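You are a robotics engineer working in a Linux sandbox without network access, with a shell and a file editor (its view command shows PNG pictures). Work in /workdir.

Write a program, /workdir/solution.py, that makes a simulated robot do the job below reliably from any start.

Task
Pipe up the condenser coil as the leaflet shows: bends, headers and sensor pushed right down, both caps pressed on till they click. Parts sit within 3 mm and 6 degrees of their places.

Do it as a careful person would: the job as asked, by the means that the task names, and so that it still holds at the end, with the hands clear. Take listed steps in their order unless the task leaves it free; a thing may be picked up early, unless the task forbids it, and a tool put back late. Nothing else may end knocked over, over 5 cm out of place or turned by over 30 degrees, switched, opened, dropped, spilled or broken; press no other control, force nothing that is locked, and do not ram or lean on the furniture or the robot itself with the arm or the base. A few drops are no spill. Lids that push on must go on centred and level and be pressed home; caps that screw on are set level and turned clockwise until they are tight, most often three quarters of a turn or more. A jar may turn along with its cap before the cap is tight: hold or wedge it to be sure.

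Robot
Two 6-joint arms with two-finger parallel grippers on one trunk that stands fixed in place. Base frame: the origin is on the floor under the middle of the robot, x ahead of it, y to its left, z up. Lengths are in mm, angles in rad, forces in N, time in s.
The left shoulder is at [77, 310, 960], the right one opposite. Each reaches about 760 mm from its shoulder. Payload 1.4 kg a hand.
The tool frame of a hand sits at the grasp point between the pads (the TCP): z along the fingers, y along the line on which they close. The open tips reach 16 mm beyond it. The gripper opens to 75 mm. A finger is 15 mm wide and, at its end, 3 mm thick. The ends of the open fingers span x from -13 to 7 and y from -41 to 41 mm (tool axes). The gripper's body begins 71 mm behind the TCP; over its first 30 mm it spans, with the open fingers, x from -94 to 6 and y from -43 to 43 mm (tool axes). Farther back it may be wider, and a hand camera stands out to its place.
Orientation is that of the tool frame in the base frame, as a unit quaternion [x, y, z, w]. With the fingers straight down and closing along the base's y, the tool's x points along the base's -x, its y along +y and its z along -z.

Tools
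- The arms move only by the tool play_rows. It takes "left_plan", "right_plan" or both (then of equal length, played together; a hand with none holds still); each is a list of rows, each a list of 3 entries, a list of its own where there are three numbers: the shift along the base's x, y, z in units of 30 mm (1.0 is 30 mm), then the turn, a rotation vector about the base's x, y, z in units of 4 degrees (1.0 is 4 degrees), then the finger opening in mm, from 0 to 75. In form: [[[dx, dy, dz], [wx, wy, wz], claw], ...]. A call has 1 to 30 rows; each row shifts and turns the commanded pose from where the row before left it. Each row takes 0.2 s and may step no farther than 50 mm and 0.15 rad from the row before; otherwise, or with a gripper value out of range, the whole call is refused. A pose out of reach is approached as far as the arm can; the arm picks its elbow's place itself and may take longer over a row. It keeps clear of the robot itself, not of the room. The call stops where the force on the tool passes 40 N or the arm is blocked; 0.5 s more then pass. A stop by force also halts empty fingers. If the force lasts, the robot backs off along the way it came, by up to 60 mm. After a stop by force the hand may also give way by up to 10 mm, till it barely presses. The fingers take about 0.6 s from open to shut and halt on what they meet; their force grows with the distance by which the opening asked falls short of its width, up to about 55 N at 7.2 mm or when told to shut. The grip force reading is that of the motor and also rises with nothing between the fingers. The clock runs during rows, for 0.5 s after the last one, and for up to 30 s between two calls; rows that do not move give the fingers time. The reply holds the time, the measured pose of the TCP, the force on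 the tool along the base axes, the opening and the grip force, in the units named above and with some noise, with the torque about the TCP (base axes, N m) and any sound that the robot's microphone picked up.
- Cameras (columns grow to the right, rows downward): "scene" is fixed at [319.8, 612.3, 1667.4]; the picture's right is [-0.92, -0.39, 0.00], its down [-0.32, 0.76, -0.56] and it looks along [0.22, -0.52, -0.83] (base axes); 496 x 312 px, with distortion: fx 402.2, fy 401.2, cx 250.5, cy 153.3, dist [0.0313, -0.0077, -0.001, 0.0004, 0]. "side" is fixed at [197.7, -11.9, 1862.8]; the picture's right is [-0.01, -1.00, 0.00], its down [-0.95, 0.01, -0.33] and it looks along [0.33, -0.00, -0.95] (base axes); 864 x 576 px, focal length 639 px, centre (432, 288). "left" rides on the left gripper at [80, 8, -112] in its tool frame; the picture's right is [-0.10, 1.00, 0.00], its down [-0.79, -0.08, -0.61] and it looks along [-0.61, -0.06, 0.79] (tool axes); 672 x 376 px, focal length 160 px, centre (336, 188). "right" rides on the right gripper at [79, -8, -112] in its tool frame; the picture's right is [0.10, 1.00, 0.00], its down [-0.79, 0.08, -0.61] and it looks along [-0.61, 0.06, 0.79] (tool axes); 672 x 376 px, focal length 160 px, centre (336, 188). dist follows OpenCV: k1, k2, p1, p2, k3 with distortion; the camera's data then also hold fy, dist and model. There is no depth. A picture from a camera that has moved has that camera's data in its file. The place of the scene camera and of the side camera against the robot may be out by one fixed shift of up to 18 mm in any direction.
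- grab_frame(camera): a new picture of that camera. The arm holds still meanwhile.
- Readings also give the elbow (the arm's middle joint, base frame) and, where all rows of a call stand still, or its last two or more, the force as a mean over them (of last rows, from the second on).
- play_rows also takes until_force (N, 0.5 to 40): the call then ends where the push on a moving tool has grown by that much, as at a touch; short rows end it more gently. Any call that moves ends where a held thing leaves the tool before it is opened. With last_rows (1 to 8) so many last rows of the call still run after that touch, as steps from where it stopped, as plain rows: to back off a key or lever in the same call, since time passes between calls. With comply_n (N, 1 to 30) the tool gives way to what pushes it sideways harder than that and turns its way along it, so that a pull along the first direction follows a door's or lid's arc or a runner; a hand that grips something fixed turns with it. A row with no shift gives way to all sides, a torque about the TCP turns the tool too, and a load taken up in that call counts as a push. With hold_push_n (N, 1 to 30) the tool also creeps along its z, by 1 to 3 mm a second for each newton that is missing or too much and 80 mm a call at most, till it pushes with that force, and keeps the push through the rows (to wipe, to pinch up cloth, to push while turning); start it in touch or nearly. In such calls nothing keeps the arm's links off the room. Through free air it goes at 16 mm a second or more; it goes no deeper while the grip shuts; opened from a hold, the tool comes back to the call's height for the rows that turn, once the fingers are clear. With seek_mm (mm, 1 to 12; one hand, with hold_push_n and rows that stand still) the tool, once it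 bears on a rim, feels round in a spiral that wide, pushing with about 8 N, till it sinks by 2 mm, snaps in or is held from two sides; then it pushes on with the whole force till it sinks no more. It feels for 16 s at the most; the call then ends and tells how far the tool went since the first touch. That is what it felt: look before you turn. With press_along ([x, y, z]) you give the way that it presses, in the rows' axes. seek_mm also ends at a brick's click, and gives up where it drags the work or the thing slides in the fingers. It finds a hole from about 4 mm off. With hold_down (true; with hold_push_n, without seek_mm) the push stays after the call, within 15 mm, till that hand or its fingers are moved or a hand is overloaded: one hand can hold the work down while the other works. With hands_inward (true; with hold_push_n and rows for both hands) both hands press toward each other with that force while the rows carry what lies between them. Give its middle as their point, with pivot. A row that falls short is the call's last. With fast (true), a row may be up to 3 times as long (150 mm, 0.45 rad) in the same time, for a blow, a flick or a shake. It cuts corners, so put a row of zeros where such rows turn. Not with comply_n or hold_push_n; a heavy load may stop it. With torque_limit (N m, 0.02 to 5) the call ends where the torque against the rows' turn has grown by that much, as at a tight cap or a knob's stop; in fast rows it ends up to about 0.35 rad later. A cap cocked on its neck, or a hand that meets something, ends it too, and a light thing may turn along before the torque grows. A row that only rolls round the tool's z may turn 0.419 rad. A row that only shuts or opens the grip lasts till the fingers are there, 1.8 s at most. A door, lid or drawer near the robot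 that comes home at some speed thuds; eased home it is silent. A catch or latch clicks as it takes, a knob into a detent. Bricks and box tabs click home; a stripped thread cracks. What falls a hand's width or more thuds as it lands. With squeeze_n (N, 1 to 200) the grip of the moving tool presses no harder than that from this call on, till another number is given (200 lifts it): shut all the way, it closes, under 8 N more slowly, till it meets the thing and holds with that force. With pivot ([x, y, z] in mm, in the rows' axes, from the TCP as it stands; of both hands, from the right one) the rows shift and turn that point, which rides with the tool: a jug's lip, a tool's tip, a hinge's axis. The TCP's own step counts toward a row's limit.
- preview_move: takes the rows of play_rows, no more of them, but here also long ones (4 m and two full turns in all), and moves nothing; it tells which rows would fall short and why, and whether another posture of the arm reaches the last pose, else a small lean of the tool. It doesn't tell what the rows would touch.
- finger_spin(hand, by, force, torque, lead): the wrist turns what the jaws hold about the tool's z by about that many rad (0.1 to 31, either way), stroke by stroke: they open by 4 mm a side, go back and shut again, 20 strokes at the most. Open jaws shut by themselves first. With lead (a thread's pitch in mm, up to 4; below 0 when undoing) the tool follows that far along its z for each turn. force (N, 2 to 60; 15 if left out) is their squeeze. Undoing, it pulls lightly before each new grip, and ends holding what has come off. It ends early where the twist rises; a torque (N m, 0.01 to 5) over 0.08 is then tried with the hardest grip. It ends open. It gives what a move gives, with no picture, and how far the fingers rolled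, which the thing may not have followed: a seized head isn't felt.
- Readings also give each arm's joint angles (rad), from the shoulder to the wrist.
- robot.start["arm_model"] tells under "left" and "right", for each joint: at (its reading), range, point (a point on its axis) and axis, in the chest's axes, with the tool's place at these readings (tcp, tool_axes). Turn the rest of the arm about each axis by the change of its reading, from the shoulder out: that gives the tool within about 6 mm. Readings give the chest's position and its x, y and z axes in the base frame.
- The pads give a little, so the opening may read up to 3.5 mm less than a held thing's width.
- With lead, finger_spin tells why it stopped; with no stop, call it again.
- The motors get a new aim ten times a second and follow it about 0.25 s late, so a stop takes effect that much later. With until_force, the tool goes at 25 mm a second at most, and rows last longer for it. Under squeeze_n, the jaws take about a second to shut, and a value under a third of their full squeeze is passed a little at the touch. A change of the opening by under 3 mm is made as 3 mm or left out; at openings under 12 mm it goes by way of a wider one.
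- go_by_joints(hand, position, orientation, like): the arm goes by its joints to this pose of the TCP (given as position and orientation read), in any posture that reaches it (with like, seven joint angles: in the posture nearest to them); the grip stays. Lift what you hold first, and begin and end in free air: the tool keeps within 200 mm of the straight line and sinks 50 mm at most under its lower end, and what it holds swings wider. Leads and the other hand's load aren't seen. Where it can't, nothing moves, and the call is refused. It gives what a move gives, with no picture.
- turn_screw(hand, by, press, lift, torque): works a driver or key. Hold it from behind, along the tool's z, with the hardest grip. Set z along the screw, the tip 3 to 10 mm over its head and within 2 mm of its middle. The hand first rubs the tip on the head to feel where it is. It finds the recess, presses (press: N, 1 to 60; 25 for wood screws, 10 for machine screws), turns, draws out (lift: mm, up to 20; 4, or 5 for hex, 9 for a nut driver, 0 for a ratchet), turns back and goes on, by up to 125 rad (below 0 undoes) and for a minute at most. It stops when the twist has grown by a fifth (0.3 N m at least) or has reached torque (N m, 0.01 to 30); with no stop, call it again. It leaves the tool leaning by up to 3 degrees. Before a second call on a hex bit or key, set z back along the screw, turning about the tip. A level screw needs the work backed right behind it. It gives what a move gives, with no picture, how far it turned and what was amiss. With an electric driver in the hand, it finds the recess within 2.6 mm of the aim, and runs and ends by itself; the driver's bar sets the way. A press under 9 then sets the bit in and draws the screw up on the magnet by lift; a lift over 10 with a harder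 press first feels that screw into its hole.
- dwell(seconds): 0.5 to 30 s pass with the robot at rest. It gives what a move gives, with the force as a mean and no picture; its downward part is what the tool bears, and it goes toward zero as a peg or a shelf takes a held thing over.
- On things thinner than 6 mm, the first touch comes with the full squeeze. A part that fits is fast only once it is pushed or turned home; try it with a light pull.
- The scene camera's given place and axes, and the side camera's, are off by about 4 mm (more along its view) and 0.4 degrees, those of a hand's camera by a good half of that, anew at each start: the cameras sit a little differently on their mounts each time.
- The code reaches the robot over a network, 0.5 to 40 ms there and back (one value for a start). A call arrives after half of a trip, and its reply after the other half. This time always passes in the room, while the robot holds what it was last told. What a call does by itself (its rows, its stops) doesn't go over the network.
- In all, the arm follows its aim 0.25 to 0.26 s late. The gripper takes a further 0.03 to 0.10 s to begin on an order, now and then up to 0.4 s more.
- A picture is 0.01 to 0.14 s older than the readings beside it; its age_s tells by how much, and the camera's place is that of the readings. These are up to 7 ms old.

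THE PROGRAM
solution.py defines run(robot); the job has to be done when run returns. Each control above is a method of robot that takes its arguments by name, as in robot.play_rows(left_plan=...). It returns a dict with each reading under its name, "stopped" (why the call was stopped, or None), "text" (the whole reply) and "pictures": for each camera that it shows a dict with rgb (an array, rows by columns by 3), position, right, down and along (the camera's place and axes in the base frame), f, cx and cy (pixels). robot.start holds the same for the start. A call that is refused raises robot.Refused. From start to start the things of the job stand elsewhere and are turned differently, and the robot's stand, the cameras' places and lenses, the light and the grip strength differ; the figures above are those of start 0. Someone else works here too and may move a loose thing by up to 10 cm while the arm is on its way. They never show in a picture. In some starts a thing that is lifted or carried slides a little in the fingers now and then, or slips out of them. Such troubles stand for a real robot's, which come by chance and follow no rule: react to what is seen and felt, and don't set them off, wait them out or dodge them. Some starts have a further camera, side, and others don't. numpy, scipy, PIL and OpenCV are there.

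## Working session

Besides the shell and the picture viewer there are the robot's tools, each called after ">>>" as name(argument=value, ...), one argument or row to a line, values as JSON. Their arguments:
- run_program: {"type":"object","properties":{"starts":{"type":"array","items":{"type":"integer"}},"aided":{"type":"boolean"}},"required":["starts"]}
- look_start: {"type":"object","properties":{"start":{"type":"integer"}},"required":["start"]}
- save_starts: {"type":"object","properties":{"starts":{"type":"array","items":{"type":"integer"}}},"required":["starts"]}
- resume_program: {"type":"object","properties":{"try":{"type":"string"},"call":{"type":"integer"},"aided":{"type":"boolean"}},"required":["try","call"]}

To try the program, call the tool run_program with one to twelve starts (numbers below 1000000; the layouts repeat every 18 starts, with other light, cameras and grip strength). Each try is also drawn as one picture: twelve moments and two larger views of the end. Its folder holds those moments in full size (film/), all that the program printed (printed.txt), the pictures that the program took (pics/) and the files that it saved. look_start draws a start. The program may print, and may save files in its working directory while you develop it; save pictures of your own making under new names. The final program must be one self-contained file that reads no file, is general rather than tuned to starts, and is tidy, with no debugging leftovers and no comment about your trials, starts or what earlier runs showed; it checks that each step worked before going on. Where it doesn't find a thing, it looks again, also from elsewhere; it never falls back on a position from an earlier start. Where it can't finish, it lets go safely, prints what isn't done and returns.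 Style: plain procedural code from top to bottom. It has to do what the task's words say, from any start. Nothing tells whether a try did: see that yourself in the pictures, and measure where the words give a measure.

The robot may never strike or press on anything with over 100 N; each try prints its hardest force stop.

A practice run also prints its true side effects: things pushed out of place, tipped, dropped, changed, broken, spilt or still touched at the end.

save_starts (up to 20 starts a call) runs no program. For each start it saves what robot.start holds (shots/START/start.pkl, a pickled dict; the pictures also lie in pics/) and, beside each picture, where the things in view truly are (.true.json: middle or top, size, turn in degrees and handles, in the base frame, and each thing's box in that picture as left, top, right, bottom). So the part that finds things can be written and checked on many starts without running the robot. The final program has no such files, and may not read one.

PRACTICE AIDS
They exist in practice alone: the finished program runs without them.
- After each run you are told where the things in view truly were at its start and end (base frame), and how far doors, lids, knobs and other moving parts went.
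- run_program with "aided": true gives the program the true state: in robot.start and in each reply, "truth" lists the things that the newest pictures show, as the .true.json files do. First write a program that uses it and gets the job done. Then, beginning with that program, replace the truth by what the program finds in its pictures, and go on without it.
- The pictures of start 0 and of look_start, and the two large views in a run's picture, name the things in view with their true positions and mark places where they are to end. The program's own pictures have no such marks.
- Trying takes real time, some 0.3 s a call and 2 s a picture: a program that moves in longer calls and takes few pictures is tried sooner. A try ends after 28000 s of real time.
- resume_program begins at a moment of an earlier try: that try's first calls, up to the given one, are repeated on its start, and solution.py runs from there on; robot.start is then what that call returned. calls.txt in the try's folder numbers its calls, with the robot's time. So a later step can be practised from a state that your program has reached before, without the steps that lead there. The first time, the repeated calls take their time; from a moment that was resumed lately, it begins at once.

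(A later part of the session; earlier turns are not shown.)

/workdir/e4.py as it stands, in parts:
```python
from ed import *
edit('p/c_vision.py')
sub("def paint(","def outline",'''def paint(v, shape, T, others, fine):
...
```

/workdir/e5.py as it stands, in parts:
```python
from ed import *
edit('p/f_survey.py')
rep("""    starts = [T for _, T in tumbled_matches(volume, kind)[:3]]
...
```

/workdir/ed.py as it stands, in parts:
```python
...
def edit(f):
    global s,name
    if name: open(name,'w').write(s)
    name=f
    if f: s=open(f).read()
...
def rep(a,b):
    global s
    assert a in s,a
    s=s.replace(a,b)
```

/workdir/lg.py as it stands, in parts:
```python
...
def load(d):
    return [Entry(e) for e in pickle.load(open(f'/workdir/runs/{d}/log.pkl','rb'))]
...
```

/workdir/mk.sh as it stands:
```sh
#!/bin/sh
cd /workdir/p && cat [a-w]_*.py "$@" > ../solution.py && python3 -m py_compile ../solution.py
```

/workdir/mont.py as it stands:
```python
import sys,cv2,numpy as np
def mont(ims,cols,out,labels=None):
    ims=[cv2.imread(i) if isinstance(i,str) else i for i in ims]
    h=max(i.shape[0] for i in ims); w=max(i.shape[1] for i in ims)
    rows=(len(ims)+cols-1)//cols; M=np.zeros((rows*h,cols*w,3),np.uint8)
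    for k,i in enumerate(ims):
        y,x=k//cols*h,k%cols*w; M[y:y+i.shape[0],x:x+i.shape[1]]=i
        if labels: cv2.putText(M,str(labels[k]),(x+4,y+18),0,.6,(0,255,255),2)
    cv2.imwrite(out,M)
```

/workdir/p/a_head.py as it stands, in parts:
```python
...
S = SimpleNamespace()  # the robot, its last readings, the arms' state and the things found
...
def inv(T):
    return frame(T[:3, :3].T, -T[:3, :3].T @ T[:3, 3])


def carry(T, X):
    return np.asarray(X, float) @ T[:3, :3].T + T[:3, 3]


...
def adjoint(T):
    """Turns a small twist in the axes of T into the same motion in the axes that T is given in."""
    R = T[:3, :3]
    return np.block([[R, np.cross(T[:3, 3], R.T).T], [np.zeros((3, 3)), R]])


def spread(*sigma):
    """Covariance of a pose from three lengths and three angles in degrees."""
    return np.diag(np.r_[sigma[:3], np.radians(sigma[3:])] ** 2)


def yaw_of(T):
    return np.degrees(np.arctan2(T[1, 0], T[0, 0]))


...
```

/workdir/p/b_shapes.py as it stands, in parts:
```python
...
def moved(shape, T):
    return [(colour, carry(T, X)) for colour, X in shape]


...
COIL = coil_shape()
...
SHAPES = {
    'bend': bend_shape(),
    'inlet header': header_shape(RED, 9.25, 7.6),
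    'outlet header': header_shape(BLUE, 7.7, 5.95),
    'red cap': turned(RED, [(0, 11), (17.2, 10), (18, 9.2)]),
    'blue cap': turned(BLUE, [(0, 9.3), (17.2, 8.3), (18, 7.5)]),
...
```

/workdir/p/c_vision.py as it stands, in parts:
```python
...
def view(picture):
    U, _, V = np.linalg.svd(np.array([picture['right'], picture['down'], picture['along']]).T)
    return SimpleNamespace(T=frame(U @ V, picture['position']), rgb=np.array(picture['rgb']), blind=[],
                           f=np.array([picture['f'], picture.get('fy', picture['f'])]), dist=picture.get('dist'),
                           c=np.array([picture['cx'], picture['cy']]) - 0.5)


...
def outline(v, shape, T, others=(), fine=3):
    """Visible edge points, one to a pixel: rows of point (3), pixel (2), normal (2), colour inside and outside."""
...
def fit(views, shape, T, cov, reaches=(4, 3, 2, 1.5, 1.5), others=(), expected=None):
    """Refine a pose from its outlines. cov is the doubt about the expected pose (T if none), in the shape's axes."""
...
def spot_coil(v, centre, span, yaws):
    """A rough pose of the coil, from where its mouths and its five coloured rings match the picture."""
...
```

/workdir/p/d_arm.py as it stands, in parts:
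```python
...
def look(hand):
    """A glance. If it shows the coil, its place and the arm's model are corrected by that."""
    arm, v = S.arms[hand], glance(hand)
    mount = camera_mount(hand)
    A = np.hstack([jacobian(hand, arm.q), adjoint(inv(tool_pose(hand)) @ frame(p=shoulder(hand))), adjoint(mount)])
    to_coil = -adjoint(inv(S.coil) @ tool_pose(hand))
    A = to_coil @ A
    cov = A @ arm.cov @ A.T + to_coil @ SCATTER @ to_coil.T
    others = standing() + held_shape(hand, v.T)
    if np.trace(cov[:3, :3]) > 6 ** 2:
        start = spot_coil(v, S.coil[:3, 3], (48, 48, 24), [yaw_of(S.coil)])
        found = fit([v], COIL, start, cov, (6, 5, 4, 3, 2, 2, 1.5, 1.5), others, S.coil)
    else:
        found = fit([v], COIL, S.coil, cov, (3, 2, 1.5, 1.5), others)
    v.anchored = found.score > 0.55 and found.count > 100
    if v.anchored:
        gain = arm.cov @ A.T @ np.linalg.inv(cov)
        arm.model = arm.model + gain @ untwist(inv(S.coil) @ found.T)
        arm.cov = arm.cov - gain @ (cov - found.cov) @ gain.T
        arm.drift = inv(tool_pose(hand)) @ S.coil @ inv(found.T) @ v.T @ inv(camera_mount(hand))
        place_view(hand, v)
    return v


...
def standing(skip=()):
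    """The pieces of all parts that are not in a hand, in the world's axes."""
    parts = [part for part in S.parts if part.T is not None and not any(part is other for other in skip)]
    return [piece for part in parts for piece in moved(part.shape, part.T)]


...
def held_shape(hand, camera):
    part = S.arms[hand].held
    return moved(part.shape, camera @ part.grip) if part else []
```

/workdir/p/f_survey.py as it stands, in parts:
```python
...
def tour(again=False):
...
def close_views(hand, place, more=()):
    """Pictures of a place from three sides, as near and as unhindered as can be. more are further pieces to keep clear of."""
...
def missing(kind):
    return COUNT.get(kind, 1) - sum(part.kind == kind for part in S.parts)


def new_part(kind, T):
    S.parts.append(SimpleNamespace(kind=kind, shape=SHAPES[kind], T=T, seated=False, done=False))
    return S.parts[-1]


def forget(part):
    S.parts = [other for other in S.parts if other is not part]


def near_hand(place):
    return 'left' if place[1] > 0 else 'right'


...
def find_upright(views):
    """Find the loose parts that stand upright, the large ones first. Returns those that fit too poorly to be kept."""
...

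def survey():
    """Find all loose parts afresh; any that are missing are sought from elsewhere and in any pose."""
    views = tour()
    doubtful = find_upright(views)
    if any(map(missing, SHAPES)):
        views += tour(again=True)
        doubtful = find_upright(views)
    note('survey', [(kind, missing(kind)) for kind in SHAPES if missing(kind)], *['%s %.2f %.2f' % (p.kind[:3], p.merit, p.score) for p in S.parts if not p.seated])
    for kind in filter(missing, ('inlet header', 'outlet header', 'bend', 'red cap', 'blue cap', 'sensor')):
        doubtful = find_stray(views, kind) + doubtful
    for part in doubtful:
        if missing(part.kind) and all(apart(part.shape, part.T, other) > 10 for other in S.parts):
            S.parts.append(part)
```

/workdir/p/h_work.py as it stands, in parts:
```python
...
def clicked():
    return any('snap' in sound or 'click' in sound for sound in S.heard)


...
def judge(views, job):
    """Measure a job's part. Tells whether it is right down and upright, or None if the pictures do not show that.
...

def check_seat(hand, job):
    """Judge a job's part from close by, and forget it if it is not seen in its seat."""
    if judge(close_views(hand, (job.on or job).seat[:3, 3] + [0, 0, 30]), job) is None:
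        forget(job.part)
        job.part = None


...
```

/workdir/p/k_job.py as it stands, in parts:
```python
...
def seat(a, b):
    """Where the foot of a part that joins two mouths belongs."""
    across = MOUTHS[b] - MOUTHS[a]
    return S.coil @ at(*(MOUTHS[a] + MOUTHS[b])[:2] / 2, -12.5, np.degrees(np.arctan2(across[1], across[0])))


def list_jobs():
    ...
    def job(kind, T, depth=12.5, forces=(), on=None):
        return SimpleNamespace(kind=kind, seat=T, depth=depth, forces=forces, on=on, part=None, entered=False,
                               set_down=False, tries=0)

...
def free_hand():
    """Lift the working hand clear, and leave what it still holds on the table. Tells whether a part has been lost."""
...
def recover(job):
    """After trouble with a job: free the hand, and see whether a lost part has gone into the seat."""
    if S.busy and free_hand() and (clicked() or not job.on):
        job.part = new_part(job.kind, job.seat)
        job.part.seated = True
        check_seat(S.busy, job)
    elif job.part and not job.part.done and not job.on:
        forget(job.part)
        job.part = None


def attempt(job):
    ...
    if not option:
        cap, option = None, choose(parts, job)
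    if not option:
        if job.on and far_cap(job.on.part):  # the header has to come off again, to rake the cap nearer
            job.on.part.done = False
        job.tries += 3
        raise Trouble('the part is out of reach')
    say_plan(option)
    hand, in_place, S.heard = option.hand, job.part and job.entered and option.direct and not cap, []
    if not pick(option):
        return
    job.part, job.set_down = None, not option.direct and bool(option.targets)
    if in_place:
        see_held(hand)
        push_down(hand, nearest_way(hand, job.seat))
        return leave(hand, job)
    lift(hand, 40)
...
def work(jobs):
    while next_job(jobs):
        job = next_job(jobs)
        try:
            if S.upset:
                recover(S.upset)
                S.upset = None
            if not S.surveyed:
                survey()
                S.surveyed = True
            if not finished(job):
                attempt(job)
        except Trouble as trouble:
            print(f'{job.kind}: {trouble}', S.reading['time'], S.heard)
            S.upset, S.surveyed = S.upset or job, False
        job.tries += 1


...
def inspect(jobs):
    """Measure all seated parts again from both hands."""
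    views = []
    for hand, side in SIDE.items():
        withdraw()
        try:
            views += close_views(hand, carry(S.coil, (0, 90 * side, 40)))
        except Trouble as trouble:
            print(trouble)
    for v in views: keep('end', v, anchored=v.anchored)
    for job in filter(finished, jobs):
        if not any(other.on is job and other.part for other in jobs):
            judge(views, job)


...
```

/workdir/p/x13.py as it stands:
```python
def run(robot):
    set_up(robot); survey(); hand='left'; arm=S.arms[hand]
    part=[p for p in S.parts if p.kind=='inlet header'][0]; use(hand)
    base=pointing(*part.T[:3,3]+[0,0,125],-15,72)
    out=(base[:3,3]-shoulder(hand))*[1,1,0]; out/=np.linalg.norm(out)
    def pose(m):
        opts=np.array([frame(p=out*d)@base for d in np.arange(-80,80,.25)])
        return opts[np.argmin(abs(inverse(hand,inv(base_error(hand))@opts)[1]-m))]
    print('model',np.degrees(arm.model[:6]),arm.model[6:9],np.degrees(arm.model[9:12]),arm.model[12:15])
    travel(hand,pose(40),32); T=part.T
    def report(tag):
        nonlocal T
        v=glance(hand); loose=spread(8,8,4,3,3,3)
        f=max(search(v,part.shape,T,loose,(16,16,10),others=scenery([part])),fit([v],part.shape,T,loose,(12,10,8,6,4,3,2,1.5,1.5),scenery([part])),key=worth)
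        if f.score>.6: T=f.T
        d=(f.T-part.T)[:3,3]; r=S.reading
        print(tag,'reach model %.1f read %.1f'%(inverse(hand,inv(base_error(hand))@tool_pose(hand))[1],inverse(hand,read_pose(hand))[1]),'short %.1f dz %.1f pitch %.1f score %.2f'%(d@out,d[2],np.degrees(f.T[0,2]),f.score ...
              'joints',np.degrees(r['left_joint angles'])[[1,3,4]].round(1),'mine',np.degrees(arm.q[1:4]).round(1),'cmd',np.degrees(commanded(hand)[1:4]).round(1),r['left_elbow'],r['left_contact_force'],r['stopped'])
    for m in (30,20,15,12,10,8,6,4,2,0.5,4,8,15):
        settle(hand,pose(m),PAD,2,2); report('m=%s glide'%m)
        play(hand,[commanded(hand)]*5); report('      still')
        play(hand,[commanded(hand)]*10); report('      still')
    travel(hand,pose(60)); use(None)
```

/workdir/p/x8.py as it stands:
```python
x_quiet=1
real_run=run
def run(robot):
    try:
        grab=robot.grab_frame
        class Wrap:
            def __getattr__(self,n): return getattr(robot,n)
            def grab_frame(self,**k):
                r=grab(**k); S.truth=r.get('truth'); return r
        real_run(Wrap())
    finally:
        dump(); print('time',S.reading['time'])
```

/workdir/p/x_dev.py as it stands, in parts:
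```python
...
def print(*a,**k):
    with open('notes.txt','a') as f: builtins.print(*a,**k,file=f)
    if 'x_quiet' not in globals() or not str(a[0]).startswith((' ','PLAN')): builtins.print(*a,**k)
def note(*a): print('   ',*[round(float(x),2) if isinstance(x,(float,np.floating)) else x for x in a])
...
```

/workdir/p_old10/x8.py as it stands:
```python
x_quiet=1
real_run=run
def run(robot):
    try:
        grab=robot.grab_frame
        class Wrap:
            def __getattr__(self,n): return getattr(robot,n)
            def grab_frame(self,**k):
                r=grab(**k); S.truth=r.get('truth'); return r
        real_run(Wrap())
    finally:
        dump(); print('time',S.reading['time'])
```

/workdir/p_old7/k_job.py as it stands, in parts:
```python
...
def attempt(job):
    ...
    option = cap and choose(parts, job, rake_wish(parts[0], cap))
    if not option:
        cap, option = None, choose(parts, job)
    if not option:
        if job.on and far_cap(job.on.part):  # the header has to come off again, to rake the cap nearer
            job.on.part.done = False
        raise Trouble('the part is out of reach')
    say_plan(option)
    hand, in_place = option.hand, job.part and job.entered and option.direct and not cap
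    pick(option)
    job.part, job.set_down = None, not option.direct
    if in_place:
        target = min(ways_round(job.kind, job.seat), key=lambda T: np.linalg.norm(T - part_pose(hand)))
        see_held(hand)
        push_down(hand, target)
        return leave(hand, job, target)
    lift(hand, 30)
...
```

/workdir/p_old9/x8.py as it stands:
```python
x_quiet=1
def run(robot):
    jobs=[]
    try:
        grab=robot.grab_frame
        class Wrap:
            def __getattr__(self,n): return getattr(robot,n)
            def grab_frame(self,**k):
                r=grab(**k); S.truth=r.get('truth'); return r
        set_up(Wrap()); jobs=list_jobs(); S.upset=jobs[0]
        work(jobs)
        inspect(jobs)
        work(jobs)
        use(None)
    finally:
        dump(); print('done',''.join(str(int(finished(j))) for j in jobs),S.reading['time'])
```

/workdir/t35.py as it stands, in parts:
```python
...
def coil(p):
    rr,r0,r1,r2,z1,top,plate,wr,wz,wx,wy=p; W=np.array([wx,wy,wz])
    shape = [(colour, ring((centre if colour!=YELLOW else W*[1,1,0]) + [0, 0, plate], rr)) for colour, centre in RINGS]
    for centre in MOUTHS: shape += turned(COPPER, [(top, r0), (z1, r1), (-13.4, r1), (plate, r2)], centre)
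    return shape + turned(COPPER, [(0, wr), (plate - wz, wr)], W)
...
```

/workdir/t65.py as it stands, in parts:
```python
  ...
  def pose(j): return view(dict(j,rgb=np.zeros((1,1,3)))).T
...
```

```bash
cd /workdir && sed -n 347,400p runs/045_start296/notes.txt | cut -c1-260; cat lg.py; sed -n 100,124p runs/045_start291/notes.txt | cut -c1-200
```

```text
PLAN 1362s  inlet header left 75 [771. 329. 746.] lean 0 tilt 72 cant 0 15.8 31.8 margin [26. 14.] gap [ 2. 12.] sight 1.0 
    found 0.89 554 [-0.65 -0.83 -0.18  0.24 -0.04  0.52]
    settle [-2.51 -1.62 -7.21]
    settle [ 0.38 -0.2   0.1 ]
    found 0.78 597 [-0.39  0.03 -1.99 -0.09  0.06 -0.15]
    settle [0.35 0.69 2.62]
    settle [-0.46 -0.24  1.09]
    found 0.77 602 [-0.38 -0.46 -0.63 -0.08  0.04 -0.05]
    aside [1.51 0.58 1.53]
    settle [-0.59 -1.23 -2.35]
    settle [-0.57 -0.39 -3.79]
    settle [ 0.29  1.45 -1.3 ]
    found 0.74 567 [ 0.12  0.2   0.02 -0.01  0.03 -0.06]
    aside [-0.82 -0.97 -1.19]
    grip 15.2 15.8
    settle [ -6.14   0.86 -19.7 ]
    settle [ 0.02 -1.2  -0.23]
    lack 6.0
    held False [0. 0. 0.] 0.7 611 [-0.39 -1.36  0.01 -0.52  0.36 -0.43] 15.2
    slid 0.71 609 False [ 1.22 -0.25 -0.04] [-0.4   0.31 -0.4 ]
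    aim [-1.33  0.57]
    settle [-0.31 -1.81  4.45]
    held False [0. 0. 0.] 0.74 626 [-0.54 -1.7   0.2  -0.65  0.47 -0.33] 15.2
    hover [-0.2  -1.75 13.91] [1.83 2.64] 2.22
    settle [ 1.06 -0.63  1.61]
    settle [-0.99 -1.34 -0.17]
    settle [ 0.67 -1.15  2.57]
    held False [0. 0. 0.] 0.71 576 [-0.35 -1.43  0.16 -0.42  0.27 -0.44] 14.9
    slid 0.71 577 False [ 1.27 -0.24  0.11] [-0.29  0.22 -0.45]
    hover [ 0.33 -0.86  2.41] [-0.14 -0.19] 1.03
    sunk [2.59 1.03 9.96] [-1.12  0.15]
    sunk [2.57 1.41 1.77] [-1.11 -0.19]
    held False [0. 0. 0.] 0.62 446 [-1.26 -2.9   0.36 -1.32  0.47 -0.5 ] 14.9
    slid 0.6 429 False [ 1.11 -0.23 -0.05] [-0.71  0.38 -0.66]
    centred [4.32 1.04 1.19] [-1.68  0.02] 4.49
    seen inlet header 1 False 0.13 83 [-0.09 -0.2   1.38] [-1.81  1.57]
    seen inlet header 1 False 0.12 76 [-0.1  -1.43  0.48] [-0.07  0.85]
inlet header: the part is not seen in its seat 1474.1 []
    doubtful inlet header 0.49 0.36 [730.48  97.36 742.86]
    doubtful inlet header 0.56 0.44 [730.34  97.78 743.02]
    survey [('inlet header', 1)] out 0.58 0.84 red 0.91 0.73 blu 0.92 0.98 sen 0.83 0.87
    maybe inlet header 0.64 [748.03  92.82 768.47]
    stray inlet header 0.66 411 [751.59  85.04 752.53] [-0.09 -0.39  0.92] flat 0.58 326
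inlet header: the part is out of reach 1583.4 []
    STOP out of reach, approached as far as the arm can: row 19 (row 19: joint 4 at its end (1 is at the shoulder); short by 5.0 mm and 0.017 rad)
right_positi
    doubtful inlet header 0.49 0.2 [741.52  98.02 747.42]
    doubtful inlet header 0.56 0.23 [741.47  98.18 747.58]
    survey [('inlet header', 1)] out 0.58 0.84 red 0.91 0.79 blu 0.92 0.96 sen 0.82 0.85
    maybe inlet header 0.64 [750.7   92.55 763.88]
    stray inlet header 0.62 399 [751.02  86.9  754.6 ] [-0.06 -0.39  0.92] flat 0.55 342
    maybe inlet header 0.63 [727.8   96.97 823.18]
    stray inlet header 0.86 1007 [697.54 103.7  841.55] [-0.    0.01  1.  ] flat 0.86 1014
PLAN 1752s  outlet header right 108 [ 686. -225.  745.] lean 0 tilt 52 cant 0 12.7 28.7 margin [30. 35.] gap [ 6. 12.] sight 1.0 
import glob,sys
for f in sorted(glob.glob('/workdir/p/[a-w]_*.py')): exec(compile(open(f).read(),f,'exec'))
exec(open('/workdir/p/x_dev.py').read())
from mont import mont
class Entry(dict):
    def __getitem__(e,k):
        if k=='rgb':
            r=dict.__getitem__(e,'rgb'); return cv2.imdecode(r,1)[...,::-1].copy() if r.ndim<3 else r
        if k=='v': return SimpleNamespace(T=e['T'],rgb=e['rgb'],f=e['f'],c=e['c'],dist=e['dist'],blind=e['blind'])
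        return dict.__getitem__(e,k)
def load(d):
    return [Entry(e) for e in pickle.load(open(f'/workdir/runs/{d}/log.pkl','rb'))]
def rect(v,target,width=120,size=(400,320),marks=()):
    T=v.T; z=np.array(target,float)-T[:3,3]; f=size[0]*np.linalg.norm(z)/width; z/=np.linalg.norm(z); x=np.cross(z,(0,0,1)); x/=np.linalg.norm(x); y=np.cross(z,x)
    a,b=np.meshgrid(np.arange(size[0])-size[0]/2+.5,np.arange(size[1])-size[1]/2+.5)
    D=(a[...,None]*x+b[...,None]*y+f*z)@T[:3,:3]
    im=cv2.remap(np.ascontiguousarray(v.rgb[...,::-1],np.float32),pixels(v,D).astype(np.float32),None,cv2.INTER_CUBIC).clip(0,255).astype(np.uint8)
    for P,col in marks:
        P=P-T[:3,3]
        for p in P:
            if p@z>10: cv2.circle(im,(int(p@x/(p@z)*f+size[0]/2),int(p@y/(p@z)*f+size[1]/2)),1 if size[1]>500 else 0,col,-1)
    return im
def partview(e,kind='bend',width=120,size=(400,320),coil=True):
    v=e['v']; T=e['Tp']; oth=[x for k,t in e['parts'] if t is not None and np.linalg.norm(t[:3,3]-T[:3,3])>8 for x in moved(SHAPES[k],t)]
    m=[(carry(T,outline(v,SHAPES[kind],T,oth+moved(COIL,e['coil']))[:,:3]),(0,255,0))]
    if coil: m.append((carry(e['coil'],outline(v,COIL,e['coil'],oth+moved(SHAPES[kind],T))[:,:3]),(255,255,0)))
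    return rect(v,carry(T,[0,0,15]),width,size,m)
    sunk [-0.54 -0.88  9.34] [-0.43 -0.14]
    sunk [-0.15 -1.31  3.39] [-0.76  0.19]
    held True [-0.48  0.21 -0.32] 0.88 97 [ 0.37  0.01 -0.12 -0.02  0.57  0.06] 49.1
    centred [ 0.76 -0.32  2.98] [0.33 0.32] 0.87
    seen bend 1 True 0.98 109 [ 0.05 -0.05  0.95] [0.46 0.18]
PLAN 380s  bend right 68 [ 487. -220.  747.] lean 0 tilt 40 cant 0 50.8 66.8 margin [28. 11.] gap [2. 4.] sight 1.0 
    found 0.88 148 [ 0.13 -1.35 -0.77 -0.01 -0.   -0.04]
    settle [1.16 0.9  3.29]
    found 0.82 124 [-0.62  0.38 -0.73 -0.03  0.01  0.06]
    settle [ 1.48 -0.22  1.67]
    found 0.88 107 [ 0.44  0.16 -0.18 -0.02  0.   -0.04]
    aside [1.8  1.85 1.37]
    settle [-0.53  0.25 -0.17]
    found 0.9 105 [-0.14 -0.03  0.19 -0.01 -0.02  0.07]
    aside [ 0.85  0.35 -0.59]
    grip 49.3 50.8
    settle [-0.72 -0.73 -2.73]
    held True [-0.54 -0.43 -0.67] 0.85 202 [-0.92  0.44 -0.43 -0.45 -0.54 -0.02] 49.3
    aim [-1.75 -0.59]
    settle [-2.15  0.07 -2.39]
    held True [ 0.67 -1.15  0.68] 0.81 168 [-0.96  0.7  -0.45 -0.35 -0.23 -0.94] 49.3
    hover [-2.28 -1.08  4.58] [0.89 0.37] 2.79
    settle [ 0.91 -0.69 -1.74]
    settle [2.39 0.26 7.37]
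    settle [ 0.37 -0.19 -1.34]
```

```bash
cd /workdir && cat > t69.py <<'E'
from lg import *
d,t0,t1,tags=sys.argv[1].split(':')
ims=[];names=[]
for e in [e for e in load(d) if float(t0)<=e['time']<=float(t1) and e['tag'] in tags.split(',')][:6]:
    v=e['v']; im=v.rgb[...,::-1].copy()
    oth=[x for k,t in e['parts'] if t is not None for x in moved(SHAPES[k],t)]
    o=outline(v,COIL,e['coil'],oth)
    for p in o[:,3:5]: im[int(p[1]),int(p[0])]=(255,255,0)
    ims.append(im); names.append('%s %.0f %d'%(e['tag'],e['time'],len(o))); print(e['tag'],e['time'],e['T'][:3,3].round(),len(o))
mont(ims,2,'v/a.png',names)
E
python3 t69.py 045_start296:1440:1480:close,free,held
```

```text
held 1447.4 [630. 230. 903.] 176
held 1462.4 [633. 232. 882.] 547
free 1470.2 [639. 233. 922.] 241
close 1474.1 [537. 166. 969.] 901
free 1474.1 [537. 166. 969.] 901
```

View /workdir/v/a.png

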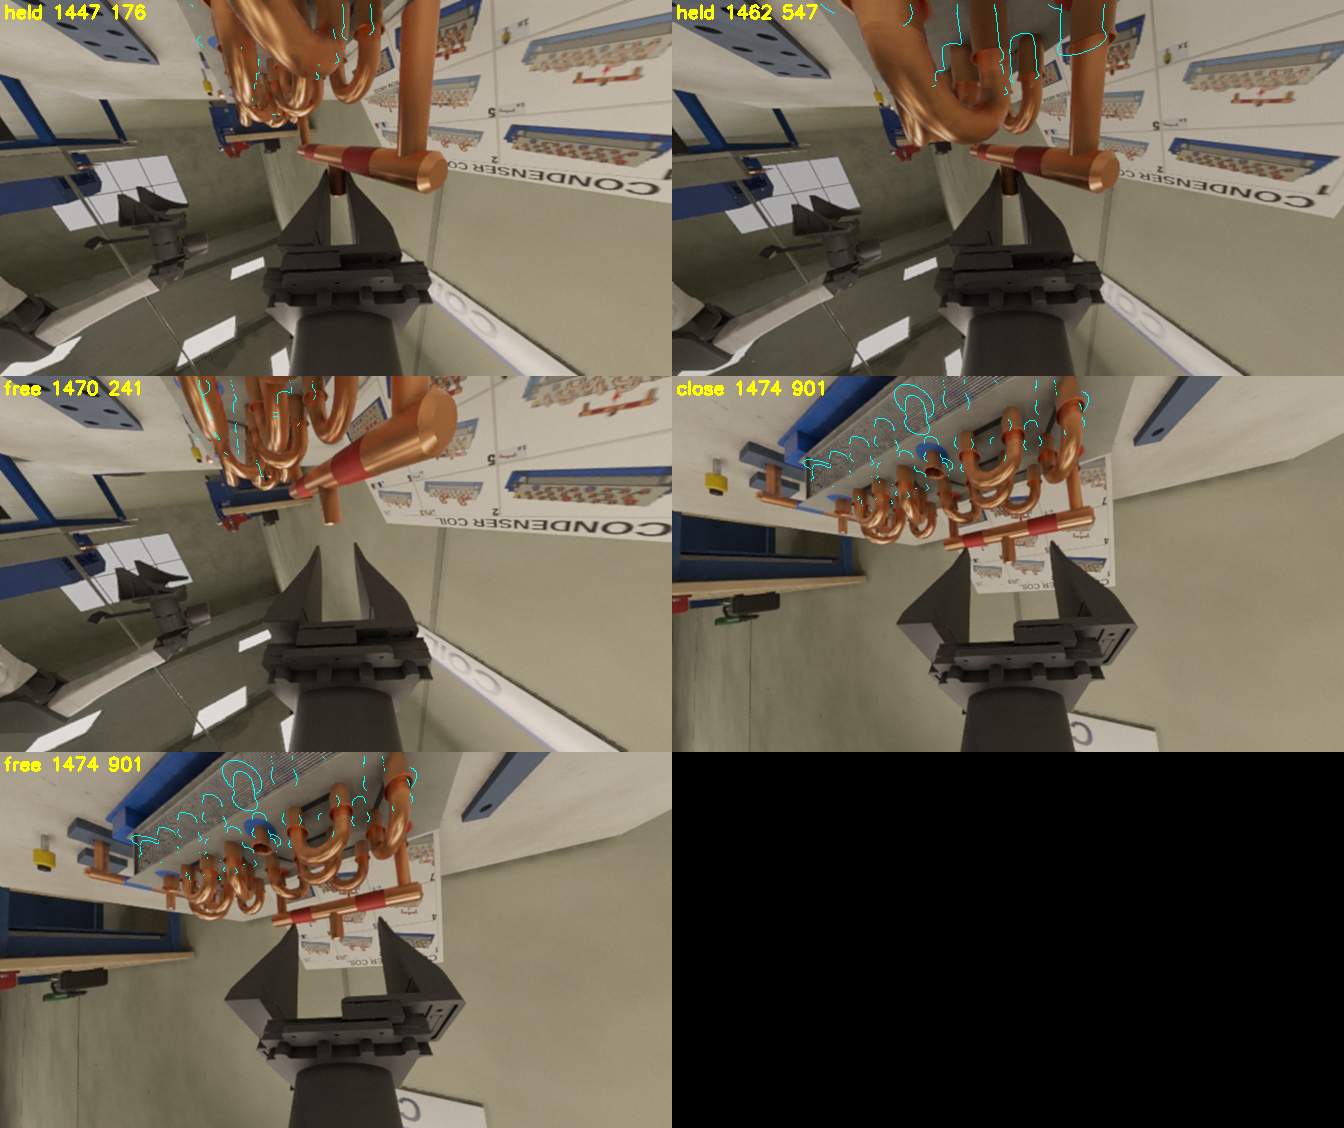

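```bash
cd /workdir && for d in runs/04[35]_*; do echo "$d: $(awk '/^PLAN/{p=$0; n=0} /held False/{n++; if(n==3) print p}' $d/notes.txt | cut -c1-130)"; done; cat t68.py; python3 t68.py 4 8 3 7 2>&1 | grep -i "header\|layout" | cut -c1-200
```

```text
runs/043_start254: 
runs/043_start260: 
runs/043_start270: 
runs/043_start271: 
runs/043_start275: 
runs/043_start277: 
runs/043_start280: 
runs/043_start282: PLAN 923s  outlet header right 152 [ 629. -213.  745.] lean 0 tilt 64 cant 0 12.7 28.7 margin [20. 42.] gap [ 4. 12.] sight 1.0 
runs/045_start260: PLAN 1452s  inlet header left 66 [787. 340. 745.] lean 0 tilt 72 cant 0 15.8 31.8 margin [14. 13.] gap [ 2. 12.] sight 1.0 
runs/045_start277: PLAN 1025s  inlet header left 156 [601. 342. 745.] lean 0 tilt 68 cant 0 15.8 31.8 margin [13. 22.] gap [ 4. 12.] sight 1.0 
runs/045_start291: 
runs/045_start292: 
runs/045_start293: 
runs/045_start296: PLAN 1362s  inlet header left 75 [771. 329. 746.] lean 0 tilt 72 cant 0 15.8 31.8 margin [26. 14.] gap [ 2. 12.] sight 1.0 
runs/045_start300: 
runs/045_start302: PLAN 1097s  inlet header left 145 [685. 363. 745.] lean 0 tilt 72 cant 0 15.8 31.8 margin [32. 12.] gap [ 4. 12.] sight 0.9 
from t54 import *
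import lg,os
lg.print=lambda *a,**k: builtins.print(*a,**k)
FARS={0:'blue cap',3:'blue cap',5:'red cap blue cap',7:'red cap',12:'blue cap',14:'red cap blue cap'}
F=pickle.load(open('v/final.pkl','rb')); runs={}
for k in F:
    if isinstance(k,str): runs[int(k.split('start')[1])%18]=k
for s in (map(int,sys.argv[1:]) if sys.argv[1:] else sorted(runs)):
    d=runs[s]; L=load(d); t0=[e for e in L if e['tag']=='pre'][0]['time']
    jobs=state(d,t0-1,s); S.reading['time']=0
    for h in SIDE: S.arms[h].model=F[d,h]
    print('==',s,d,S.coil[:2,3],[round(lost_reach(h)) for h in SIDE],flush=True)
    for j in jobs:
      for k in range(3):
        parts=[p for p in S.parts if p.kind==j.kind and not p.done]; t=time.time()
        o=None if j.on and j.kind in FARS.get(s,'') else choose(parts,j)
        if not o: j.kind in FARS.get(s,'') or print('NO PLAN',j.kind); parts[0].T=j.seat; parts[0].done=parts[0].seated=True; break
        pts=gripper_points(o.grasp.opening)
        T=o.part.T@o.grasp.T; target=o.targets[(fitness(o.hand,np.array(o.targets)@o.grasp.T,relief([o.part]),pts)-[ASKEW*lean_of(t) for t in o.targets]).argmax()]; U=target@o.grasp.T
        m=margin(o.hand,np.array([T,U])); g=clearance(relief(taking=[o.part]),np.array([T,U]),pts)
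        if k or lean_of(target)>1 or not o.direct or m.min()<8 or g.min()<2 or in_sight(relief(taking=[o.part]),T[None],PAD)[0]<.6 or ('header' in j.kind and o.grasp.flaw>10): print(jobs.index(j) if 0 else [x is j for x in jobs].index(True),k,'%.0fs'%(time.time()-t),round(o.grasp.flaw),end=' '); say_plan(o)
        o.part.T=j.seat if o.direct else target; o.part.done=o.part.seated=o.direct; j.set_down=not o.direct
        if o.direct: break
10 0 0s 0 PLAN 0s  inlet header left 80 [758. 384. 746.] lean 0 tilt 76 cant 0 15.8 31.8 margin [7. 7.] gap [4. 8.] sight 1.0 
10 0 5s 6 PLAN 0s VIA inlet header left 58 [782. 328. 746.] lean 0 tilt 72 cant 0 15.8 31.8 margin [ 4. 21.] gap [ 2. 12.] sight 1.0 
10 1 0s 0 PLAN 0s  inlet header left 117 [430. 300. 740.] lean 0 tilt 60 cant 0 15.8 31.8 margin [42. 26.] gap [ 4. 12.] sight 1.0 
11 0 1s 0 PLAN 0s VIA outlet header right 106 [ 744. -212.  746.] lean 0 tilt 60 cant 0 12.7 28.7 margin [32. 28.] gap [ 6. 12.] sight 1.0 
11 1 0s 0 PLAN 0s  outlet header right 120 [ 430. -240.  740.] lean 0 tilt 48 cant 0 12.7 28.7 margin [29. 29.] gap [ 6. 12.] sight 1.0 
```

```bash
cd /workdir && cat > t70.py <<'E'
from lg import *
import re
for d,t0,t1 in (('043_start282',923,1030),('045_start260',1452,1560),('045_start277',1025,1130),('045_start296',1400,1473),('045_start302',1097,1200)):
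    print('==',d)
    for e in [e for e in load(d) if t0<=e['time']<=t1 and e['tag'] in ('held','free')]:
        v=e['v']; coil=e['coil']
        seated=[(k,t) for k,t in e['parts'] if t is not None and t[2,3]>820]
        oth=[x for k,t in e['parts'] if t is not None for x in moved(SHAPES[k],t)]
        held=moved(SHAPES[e['kind']],e['Tp']) if e['tag']=='held' else []
        A=adjoint(inv(coil)@v.T); cov=A@spread(1.5,1.5,1.5,.3,.3,.3)@A.T
        f=fit([v],COIL,coil,cov,(3,2,1.5,1.5),oth+held)
        f1=fit([v],COIL,coil,cov,(12,8,6,4,3,2,1.5,1.5),oth+held)
        sh=COIL+[x for k,t in seated for x in moved(SHAPES[k],inv(coil)@t)]
        g=fit([v],sh,coil,cov,(12,8,6,4,3,2,1.5,1.5),held)
        p=e['Tp'][:3,3]
        sft=lambda f:carry(coil@inv(f.T),p)-p
        print(e['tag'],round(e['time']),'coil %.2f %d'%(f.score,f.count),sft(f),'wide %.2f %d'%(f1.score,f1.count),sft(f1),'both %.2f %d'%(g.score,g.count),sft(g))
E
python3 t70.py
```

```text
== 043_start282
free 923 coil 0.85 556 [-0.08  0.36  0.26] wide 0.85 555 [-0.07  0.33  0.26] both 0.77 1836 [-0.1   0.37 -0.07]
held 958 coil 0.00 0 [0. 0. 0.] wide 0.00 0 [0. 0. 0.] both 0.00 0 [0. 0. 0.]
held 1002 coil 0.00 0 [0. 0. 0.] wide 0.00 0 [0. 0. 0.] both 0.00 0 [0. 0. 0.]
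== 045_start260
held 1516 coil 0.00 0 [-0.  0.  0.] wide 0.00 0 [-0.  0.  0.] both 0.00 0 [-0.  0.  0.]
held 1523 coil 0.76 250 [-0.72  3.6   0.25] wide 0.76 259 [-0.78  3.57  0.28] both 0.71 771 [-0.78  4.64  0.75]
held 1534 coil 0.39 135 [-0.57  1.33 -0.93] wide 0.37 125 [-0.61  1.3  -1.53] both 0.56 610 [-1.23  2.35  2.95]
== 045_start277
free 1025 coil 0.88 684 [ 0.05  0.1  -0.02] wide 0.88 686 [ 0.04  0.09 -0.  ] both 0.80 1293 [ 0.09  0.19 -0.51]
held 1063 coil 0.00 0 [ 0.  0. -0.] wide 0.00 0 [ 0.  0. -0.] both 0.00 0 [ 0.  0. -0.]
held 1099 coil 0.00 0 [ 0.  0. -0.] wide 0.00 0 [ 0.  0. -0.] both 0.00 0 [ 0.  0. -0.]
== 045_start296
held 1429 coil 0.09 12 [ 0.01 -0.02  0.19] wide 0.18 16 [-4.35 -0.8  -0.77] both 0.81 709 [-5.92 -0.53 -1.43]
held 1434 coil 0.04 7 [ 0.16  0.39 -0.7 ] wide 0.10 18 [-0.51  0.15 -0.49] both 0.71 731 [-8.59 -0.54 -2.8 ]
held 1447 coil 0.03 5 [ 0.53  0.24 -0.64] wide 0.31 40 [-4.64 -2.85 -1.12] both 0.62 710 [-5.47 -2.32 -1.19]
held 1462 coil 0.21 84 [-2.76 -1.4  -0.26] wide 0.56 253 [-4.06 -1.32  0.2 ] both 0.53 616 [-3.64 -1.85 -0.42]
free 1470 coil 0.04 10 [1.86 0.22 0.09] wide 0.04 9 [ 1.91  0.23 -0.06] both 0.63 1130 [-8.1  -1.04 -1.95]
== 045_start302
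free 1097 coil 0.82 591 [-0.03 -0.08 -0.03] wide 0.82 586 [-0.04 -0.09 -0.02] both 0.80 1153 [-0.05 -0.15 -0.32]
held 1137 coil 0.00 0 [0. 0. 0.] wide 0.00 0 [0. 0. 0.] both 0.00 0 [0. 0. 0.]
held 1172 coil 0.00 0 [0. 0. 0.] wide 0.00 0 [0. 0. 0.] both 0.00 0 [0. 0. 0.]
```

```bash
cd /workdir && for d in runs/04[0-5]_*; do echo "$d: $(tail -22 $d/notes.txt | grep '^    seen' | tail -13 | awk '{for(i=1;i<=NF;i++) if($i=="True"||$i=="False"){printf "%s:%s/%s ", $(i-1), $(i+1), $(i+2)}}')"; done
```

```text
runs/040_start255: 
runs/041_start254: 
runs/042_start254: 
runs/043_start254: 3:0.97/377 3:0.93/248 3:0.85/269 3:0.86/89 3:0.72/261 3:0.82/268 3:0.8/275 3:0.9/179 3:0.83/152 3:0.9/241 3:0.9/1201 3:0.74/901 3:0.92/314 
runs/043_start260: 1:0.87/116 3:0.91/344 3:0.88/174 3:0.87/212 3:0.87/92 3:0.83/293 3:0.86/297 3:0.76/269 3:0.89/185 3:0.82/116 3:0.86/208 3:0.86/1122 3:0.94/319 
runs/043_start270: 3:0.97/456 3:0.91/207 3:0.87/304 3:0.85/102 3:0.74/258 3:0.91/321 3:0.78/283 3:0.91/173 3:0.88/176 3:0.84/182 3:0.88/1421 3:0.73/1016 3:0.92/308 
runs/043_start271: 3:0.93/491 3:0.95/267 3:0.86/261 3:0.92/109 3:0.88/428 3:0.83/231 3:0.91/377 3:0.95/181 3:0.92/110 3:0.94/251 3:0.87/1529 3:0.75/871 3:0.91/351 
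runs/043_start275: 3:0.92/355 3:0.87/193 3:0.91/225 3:0.94/100 3:0.84/247 3:0.87/236 3:0.85/302 3:0.85/128 3:0.97/180 3:0.83/189 3:0.85/1141 3:0.81/1002 3:0.92/334 
runs/043_start277: 
runs/043_start280: 3:0.95/397 3:0.91/212 3:0.86/214 3:0.91/97 3:0.71/214 3:0.84/232 3:0.81/370 3:0.93/142 3:0.87/145 3:0.96/227 3:0.83/1146 3:0.83/982 3:0.91/325 
runs/043_start282: 3:0.98/518 3:0.89/253 3:0.86/285 3:0.82/107 3:0.87/396 3:0.93/245 3:0.77/235 3:0.97/195 3:0.85/83 3:0.91/223 3:0.86/1495 3:0.73/731 3:0.85/350 
runs/044_start277: 
runs/045_start260: 3:0.91/336 3:0.9/174 3:0.82/203 3:0.8/90 3:0.79/286 3:0.83/293 3:0.78/279 3:0.92/177 3:0.84/130 3:0.89/212 3:0.82/1056 3:0.8/1042 3:0.92/317 
runs/045_start277: 3:0.95/399 3:0.93/140 3:0.87/231 3:0.81/93 3:0.86/304 3:0.86/326 3:0.82/328 3:0.94/162 3:0.83/146 3:0.92/226 3:0.86/1212 3:0.79/983 3:0.94/322 
runs/045_start291: 3:0.89/244 3:0.89/82 3:0.79/292 3:0.81/266 3:0.95/442 3:0.94/177 3:0.93/159 3:0.89/199 3:0.89/1188 3:0.81/960 3:0.86/268 
runs/045_start292: 3:0.9/439 3:0.89/208 3:0.85/257 3:0.84/69 3:0.82/311 3:0.81/271 3:0.73/259 3:0.75/174 3:0.93/99 3:0.8/160 3:0.9/1433 3:0.69/827 3:0.84/146 
runs/045_start293: 3:0.91/394 3:0.88/159 3:0.92/276 3:0.77/89 3:0.88/348 3:0.86/329 3:0.86/357 3:0.85/160 3:0.84/178 3:0.92/212 3:0.9/1292 3:0.69/827 3:0.91/300 
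runs/045_start296: 1:0.93/121 3:0.98/370 3:0.88/160 3:0.88/244 3:0.79/89 3:0.87/337 3:0.91/346 3:0.86/332 3:0.9/155 3:0.89/155 3:0.91/223 3:0.79/1024 3:0.91/309 
runs/045_start300: 3:0.98/523 3:0.89/260 3:0.87/272 3:0.88/117 3:0.76/328 3:0.81/244 3:0.85/285 3:0.92/169 3:0.9/94 3:0.87/232 3:0.86/1487 3:0.78/949 3:0.83/328 
runs/045_start302: 3:0.97/433 3:0.93/150 3:0.87/220 3:0.85/87 3:0.76/297 3:0.78/263 3:0.82/346 3:0.91/166 3:0.88/115 3:0.95/93 3:0.89/1328 3:0.75/880 3:0.81/103 tail: cannot open 'runs/040_start255/notes.txt' for reading: No such file or directory
tail: cannot open 'runs/041_start254/notes.txt' for reading: No such file or directory
tail: cannot open 'runs/042_start254/notes.txt' for reading: No such file or directory
tail: cannot open 'runs/044_start277/notes.txt' for reading: No such file or directory
```

```bash
cd /workdir && cat ed.py && cp -r p p_old11 && cat > /tmp/e1.py <<'E'
exec(open('ed.py').read())
edit('d_arm')
rep("""    others = standing() + held_shape(hand, v.T)
    if np.trace(cov[:3, :3]) > 6 ** 2:
        start = spot_coil(v, S.coil[:3, 3], (48, 48, 24), [yaw_of(S.coil)])
        found = fit([v], COIL, start, cov, (6, 5, 4, 3, 2, 2, 1.5, 1.5), others, S.coil)
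    else:
        found = fit([v], COIL, S.coil, cov, (3, 2, 1.5, 1.5), others)
    v.anchored = found.score > 0.55 and found.count > 100
""","""    held, done = held_shape(hand, v.T), [part for part in S.parts if part.done]
    if np.trace(cov[:3, :3]) > 6 ** 2:
        start = spot_coil(v, S.coil[:3, 3], (48, 48, 24), [yaw_of(S.coil)])
        found = fit([v], COIL, start, cov, (6, 5, 4, 3, 2, 2, 1.5, 1.5), standing() + held, S.coil)
    else:
        found = fit([v], COIL, S.coil, cov, (3, 2, 1.5, 1.5), standing() + held)
    v.anchored = found.score > 0.55 and found.count > 100
    if not v.anchored:  # the picture may be far off, or the tubes hidden by the parts that are on them
        piped = COIL + [piece for part in done for piece in moved(part.shape, inv(S.coil) @ part.T)]
        found = fit([v], piped, S.coil, cov, (12, 8, 6, 4, 3, 2, 1.5, 1.5), standing(done) + held)
        v.anchored = found.score > 0.6 and found.count > 200
        if found.points: note('piped', found.score, found.count, (found.T - S.coil)[:3, 3])
""")
edit('c_vision')
rep("rgb=np.array(picture['rgb']), blind=[],","rgb=np.array(picture['rgb']), blind=[], anchored=False,")
edit('f_survey')
rep('''def survey():
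    """Find all loose parts afresh; any that are missing are sought from elsewhere and in any pose."""
    views = tour()
    doubtful = find_upright(views)
    if any(map(missing, SHAPES)):
''','''def survey(jobs):
    """Find all loose parts afresh; any that are missing are sought in their seats, from elsewhere and in any pose."""
    views = tour()
    doubtful = find_upright(views)
    for job in jobs:
        if missing(job.kind) and job.tries and not job.part and (job.clicked or not job.on):
            job.part = new_part(job.kind, job.seat, True)
            confirm(views, job)
    if any(map(missing, SHAPES)):
''')
rep('''def new_part(kind, T):
    S.parts.append(SimpleNamespace(kind=kind, shape=SHAPES[kind], T=T, seated=False, done=False))''',
'''def new_part(kind, T, seated=False):
    S.parts.append(SimpleNamespace(kind=kind, shape=SHAPES[kind], T=T, seated=seated, done=False))''')
edit('h_work')
rep('''def check_seat(hand, job):
    """Judge a job's part from close by, and forget it if it is not seen in its seat."""
    if judge(close_views(hand, (job.on or job).seat[:3, 3] + [0, 0, 30]), job) is None:
        forget(job.part)
        job.part = None
''','''def confirm(views, job):
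    """Judge a job's part, and forget it if it is not seen in its seat."""
    if judge(views, job) is None:
        forget(job.part)
        job.part = None


def check_seat(hand, job):
    confirm(close_views(hand, (job.on or job).seat[:3, 3] + [0, 0, 30]), job)
''')
edit('k_job')
rep("set_down=False, tries=0)","clicked=False, set_down=False, tries=0)")
rep('''    if S.busy and free_hand() and (clicked() or not job.on):
        job.part = new_part(job.kind, job.seat)
        job.part.seated = True
''','''    job.clicked |= clicked()
    if S.busy and free_hand() and (job.clicked or not job.on):
        job.part = new_part(job.kind, job.seat, True)
''')
rep("survey()","survey(jobs)")
rep('''    """Measure all seated parts again from both hands."""''','''    """Measure all seated parts again from both hands, and from close by where one seems amiss."""''')
rep('''        if not any(other.on is job and other.part for other in jobs):
            judge(views, job)
''','''        if not any(other.on is job and other.part for other in jobs) and not judge(views, job):
            try:
                check_seat(near_hand(job.seat[:3, 3]), job)
            except Trouble as trouble:
                print(trouble)
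''')
edit(None)
E
python3 /tmp/e1.py && ./mk.sh x_dev.py x8.py
```

```text
s=None; name=None
def edit(f):
    global s,name
    if name: open(name,'w').write(s)
    name=f
    if f: s=open(f).read()
def sub(a,b,new):
    global s
    i=s.index(a); j=s.index(b,i) if b else len(s)
    s=s[:i]+new+s[j:]
def rep(a,b):
    global s
    assert a in s,a
    s=s.replace(a,b)Traceback (most recent call last):
  File "/tmp/e1.py", line 2, in <module>
    edit('d_arm')
    ~~~~^^^^^^^^^
  File "<string>", line 6, in edit
FileNotFoundError: [Errno 2] No such file or directory: 'd_arm'
```

```bash
cd /workdir && sed -i "s/^edit('\([a-z_]*\)')/edit('p\/\1.py')/" /tmp/e1.py && python3 /tmp/e1.py && ./mk.sh x_dev.py x8.py && grep -n "anchored" p/*.py | cut -c1-140
```

```text
p/c_vision.py:8:    return SimpleNamespace(T=frame(U @ V, picture['position']), rgb=np.array(picture['rgb']), blind=[], anchored=False,
p/d_arm.py:212:    v.anchored = found.score > 0.55 and found.count > 100
p/d_arm.py:213:    if not v.anchored:  # the picture may be far off, or the tubes hidden by the parts that are on them
p/d_arm.py:216:        v.anchored = found.score > 0.6 and found.count > 200
p/d_arm.py:218:    if v.anchored:
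p/h_work.py:93:    keep('held', v, Tp=f.T, kind=part.kind, gripped=T); note('held', v.anchored, untwist(S.arms[hand].drift)[:3], f.score, f.
p/h_work.py:305:    near = sorted((v for v in views if v.anchored), key=lambda v: np.linalg.norm((v.T - target)[:3, 3]))[:3] or views[:1]
p/h_work.py:309:        keep('free', group[0], Tp=f.T, kind=part.kind); note('seen', part.kind, len(group), group[0].anchored, f.score, f.co
p/k_job.py:136:    for v in views: keep('end', v, anchored=v.anchored)
p/x1.py:39:        print(hand, v.anchored, np.degrees(S.arms[hand].model[:6]), deg(S.arms[hand].model[6:12]), deg(S.arms[hand].model[12:]))
p/x1.py:78:        print('found', v.anchored, f.score, f.count, deg(untwist(inv(part.T) @ f.T))); part.T = f.T
p/x1.py:81:        print('found', v.anchored, f.score, f.count, deg(untwist(inv(part.T) @ f.T))); part.T = f.T
p/x1.py:89:        print('held', v.anchored, f.score, f.count, deg(untwist(inv(v.T @ part.grip) @ f.T)), deg(np.sqrt(np.diag(f.cov)))); part
p/x1.py:95:        print('held', v.anchored, f.score, f.count, deg(untwist(inv(v.T @ part.grip) @ f.T)), 'rel',deg(untwist(inv(target)@f.T))
p/x1.py:97:        print('both', w.anchored, f.score, f.count, 'rel',deg(untwist(inv(target)@f.T)),deg(np.sqrt(np.diag(f.cov)))); part.grip 
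p/x3.py:11:    print('found', v.anchored, f.score, f.count, deg(untwist(inv(part.T) @ f.T))); part.T = f.T
p/x3.py:14:    print('found', v.anchored, f.score, f.count, deg(untwist(inv(part.T) @ f.T))); part.T = f.T
p/x3.py:26:        print('  held', v.anchored, round(f.score,2), f.count, deg(untwist(inv(v.T @ part.grip) @ f.T)), deg(np.sqrt(np.diag(f.co
p/x3.py:28:        print('  both', w.anchored, round(f2.score,2), f2.count,deg(untwist(inv(f.T)@f2.T)),deg(np.sqrt(np.diag(f2.cov))));  part
p/x4.py:16:    note('found', v.anchored, f.score, f.count, deg(untwist(inv(part.T) @ f.T))); part.T = f.T
p/x4.py:19:    note('found', v.anchored, f.score, f.count, deg(untwist(inv(part.T) @ f.T))); part.T = f.T
p/x4.py:28:    note('held', v.anchored, f.score, f.count, deg(untwist(inv(v.T @ part.grip) @ f.T)), deg(np.sqrt(np.diag(f.cov)))); part.grip
p/x6.py:16:    note('found', v.anchored, f.score, f.count, deg(untwist(inv(part.T) @ f.T))); part.T = f.T
p/x6.py:19:    note('found', v.anchored, f.score, f.count, deg(untwist(inv(part.T) @ f.T))); part.T = f.T
p/x6.py:28:        note('held', v.anchored, deg(untwist(arm.drift))[:3], f.score, f.count, deg(untwist(inv(v.T @ part.grip) @ f.T))); part.g
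p/x7.py:9:    for v in V: keep('s',v,anchored=getattr(v,'anchored',None))
p/x7.py:10:    print(''.join(str(int(v.anchored)) for v in V[:12]),[S.arms[h].model[6:9].round(1) for h in SIDE]); dump()
p/x_lib.py:18:        print(hand, v.anchored, np.degrees(S.arms[hand].model[:6]), deg(S.arms[hand].model[6:12]), deg(S.arms[hand].model[12:]
```

```bash
cd /workdir && cat > /tmp/e1.py <<'E'
exec(open('ed.py').read())
edit('p/d_arm.py')
rep("    if not v.anchored:  # the picture may be far off, or the tubes hidden by the parts that are on them","    if done and not v.anchored:  # the tubes may be hidden by the parts that are on them")
edit('p/k_job.py')
rep("""                recover(S.upset)
                S.upset = None
""","""                recover(S.upset)
            S.upset, S.heard = None, []
""")
rep("    hand, in_place, S.heard = option.hand, job.part and job.entered and option.direct and not cap, []","    hand, in_place = option.hand, job.part and job.entered and option.direct and not cap")
edit(None)
E
python3 /tmp/e1.py && ./mk.sh x_dev.py x8.py
```

```text
(no output)
```

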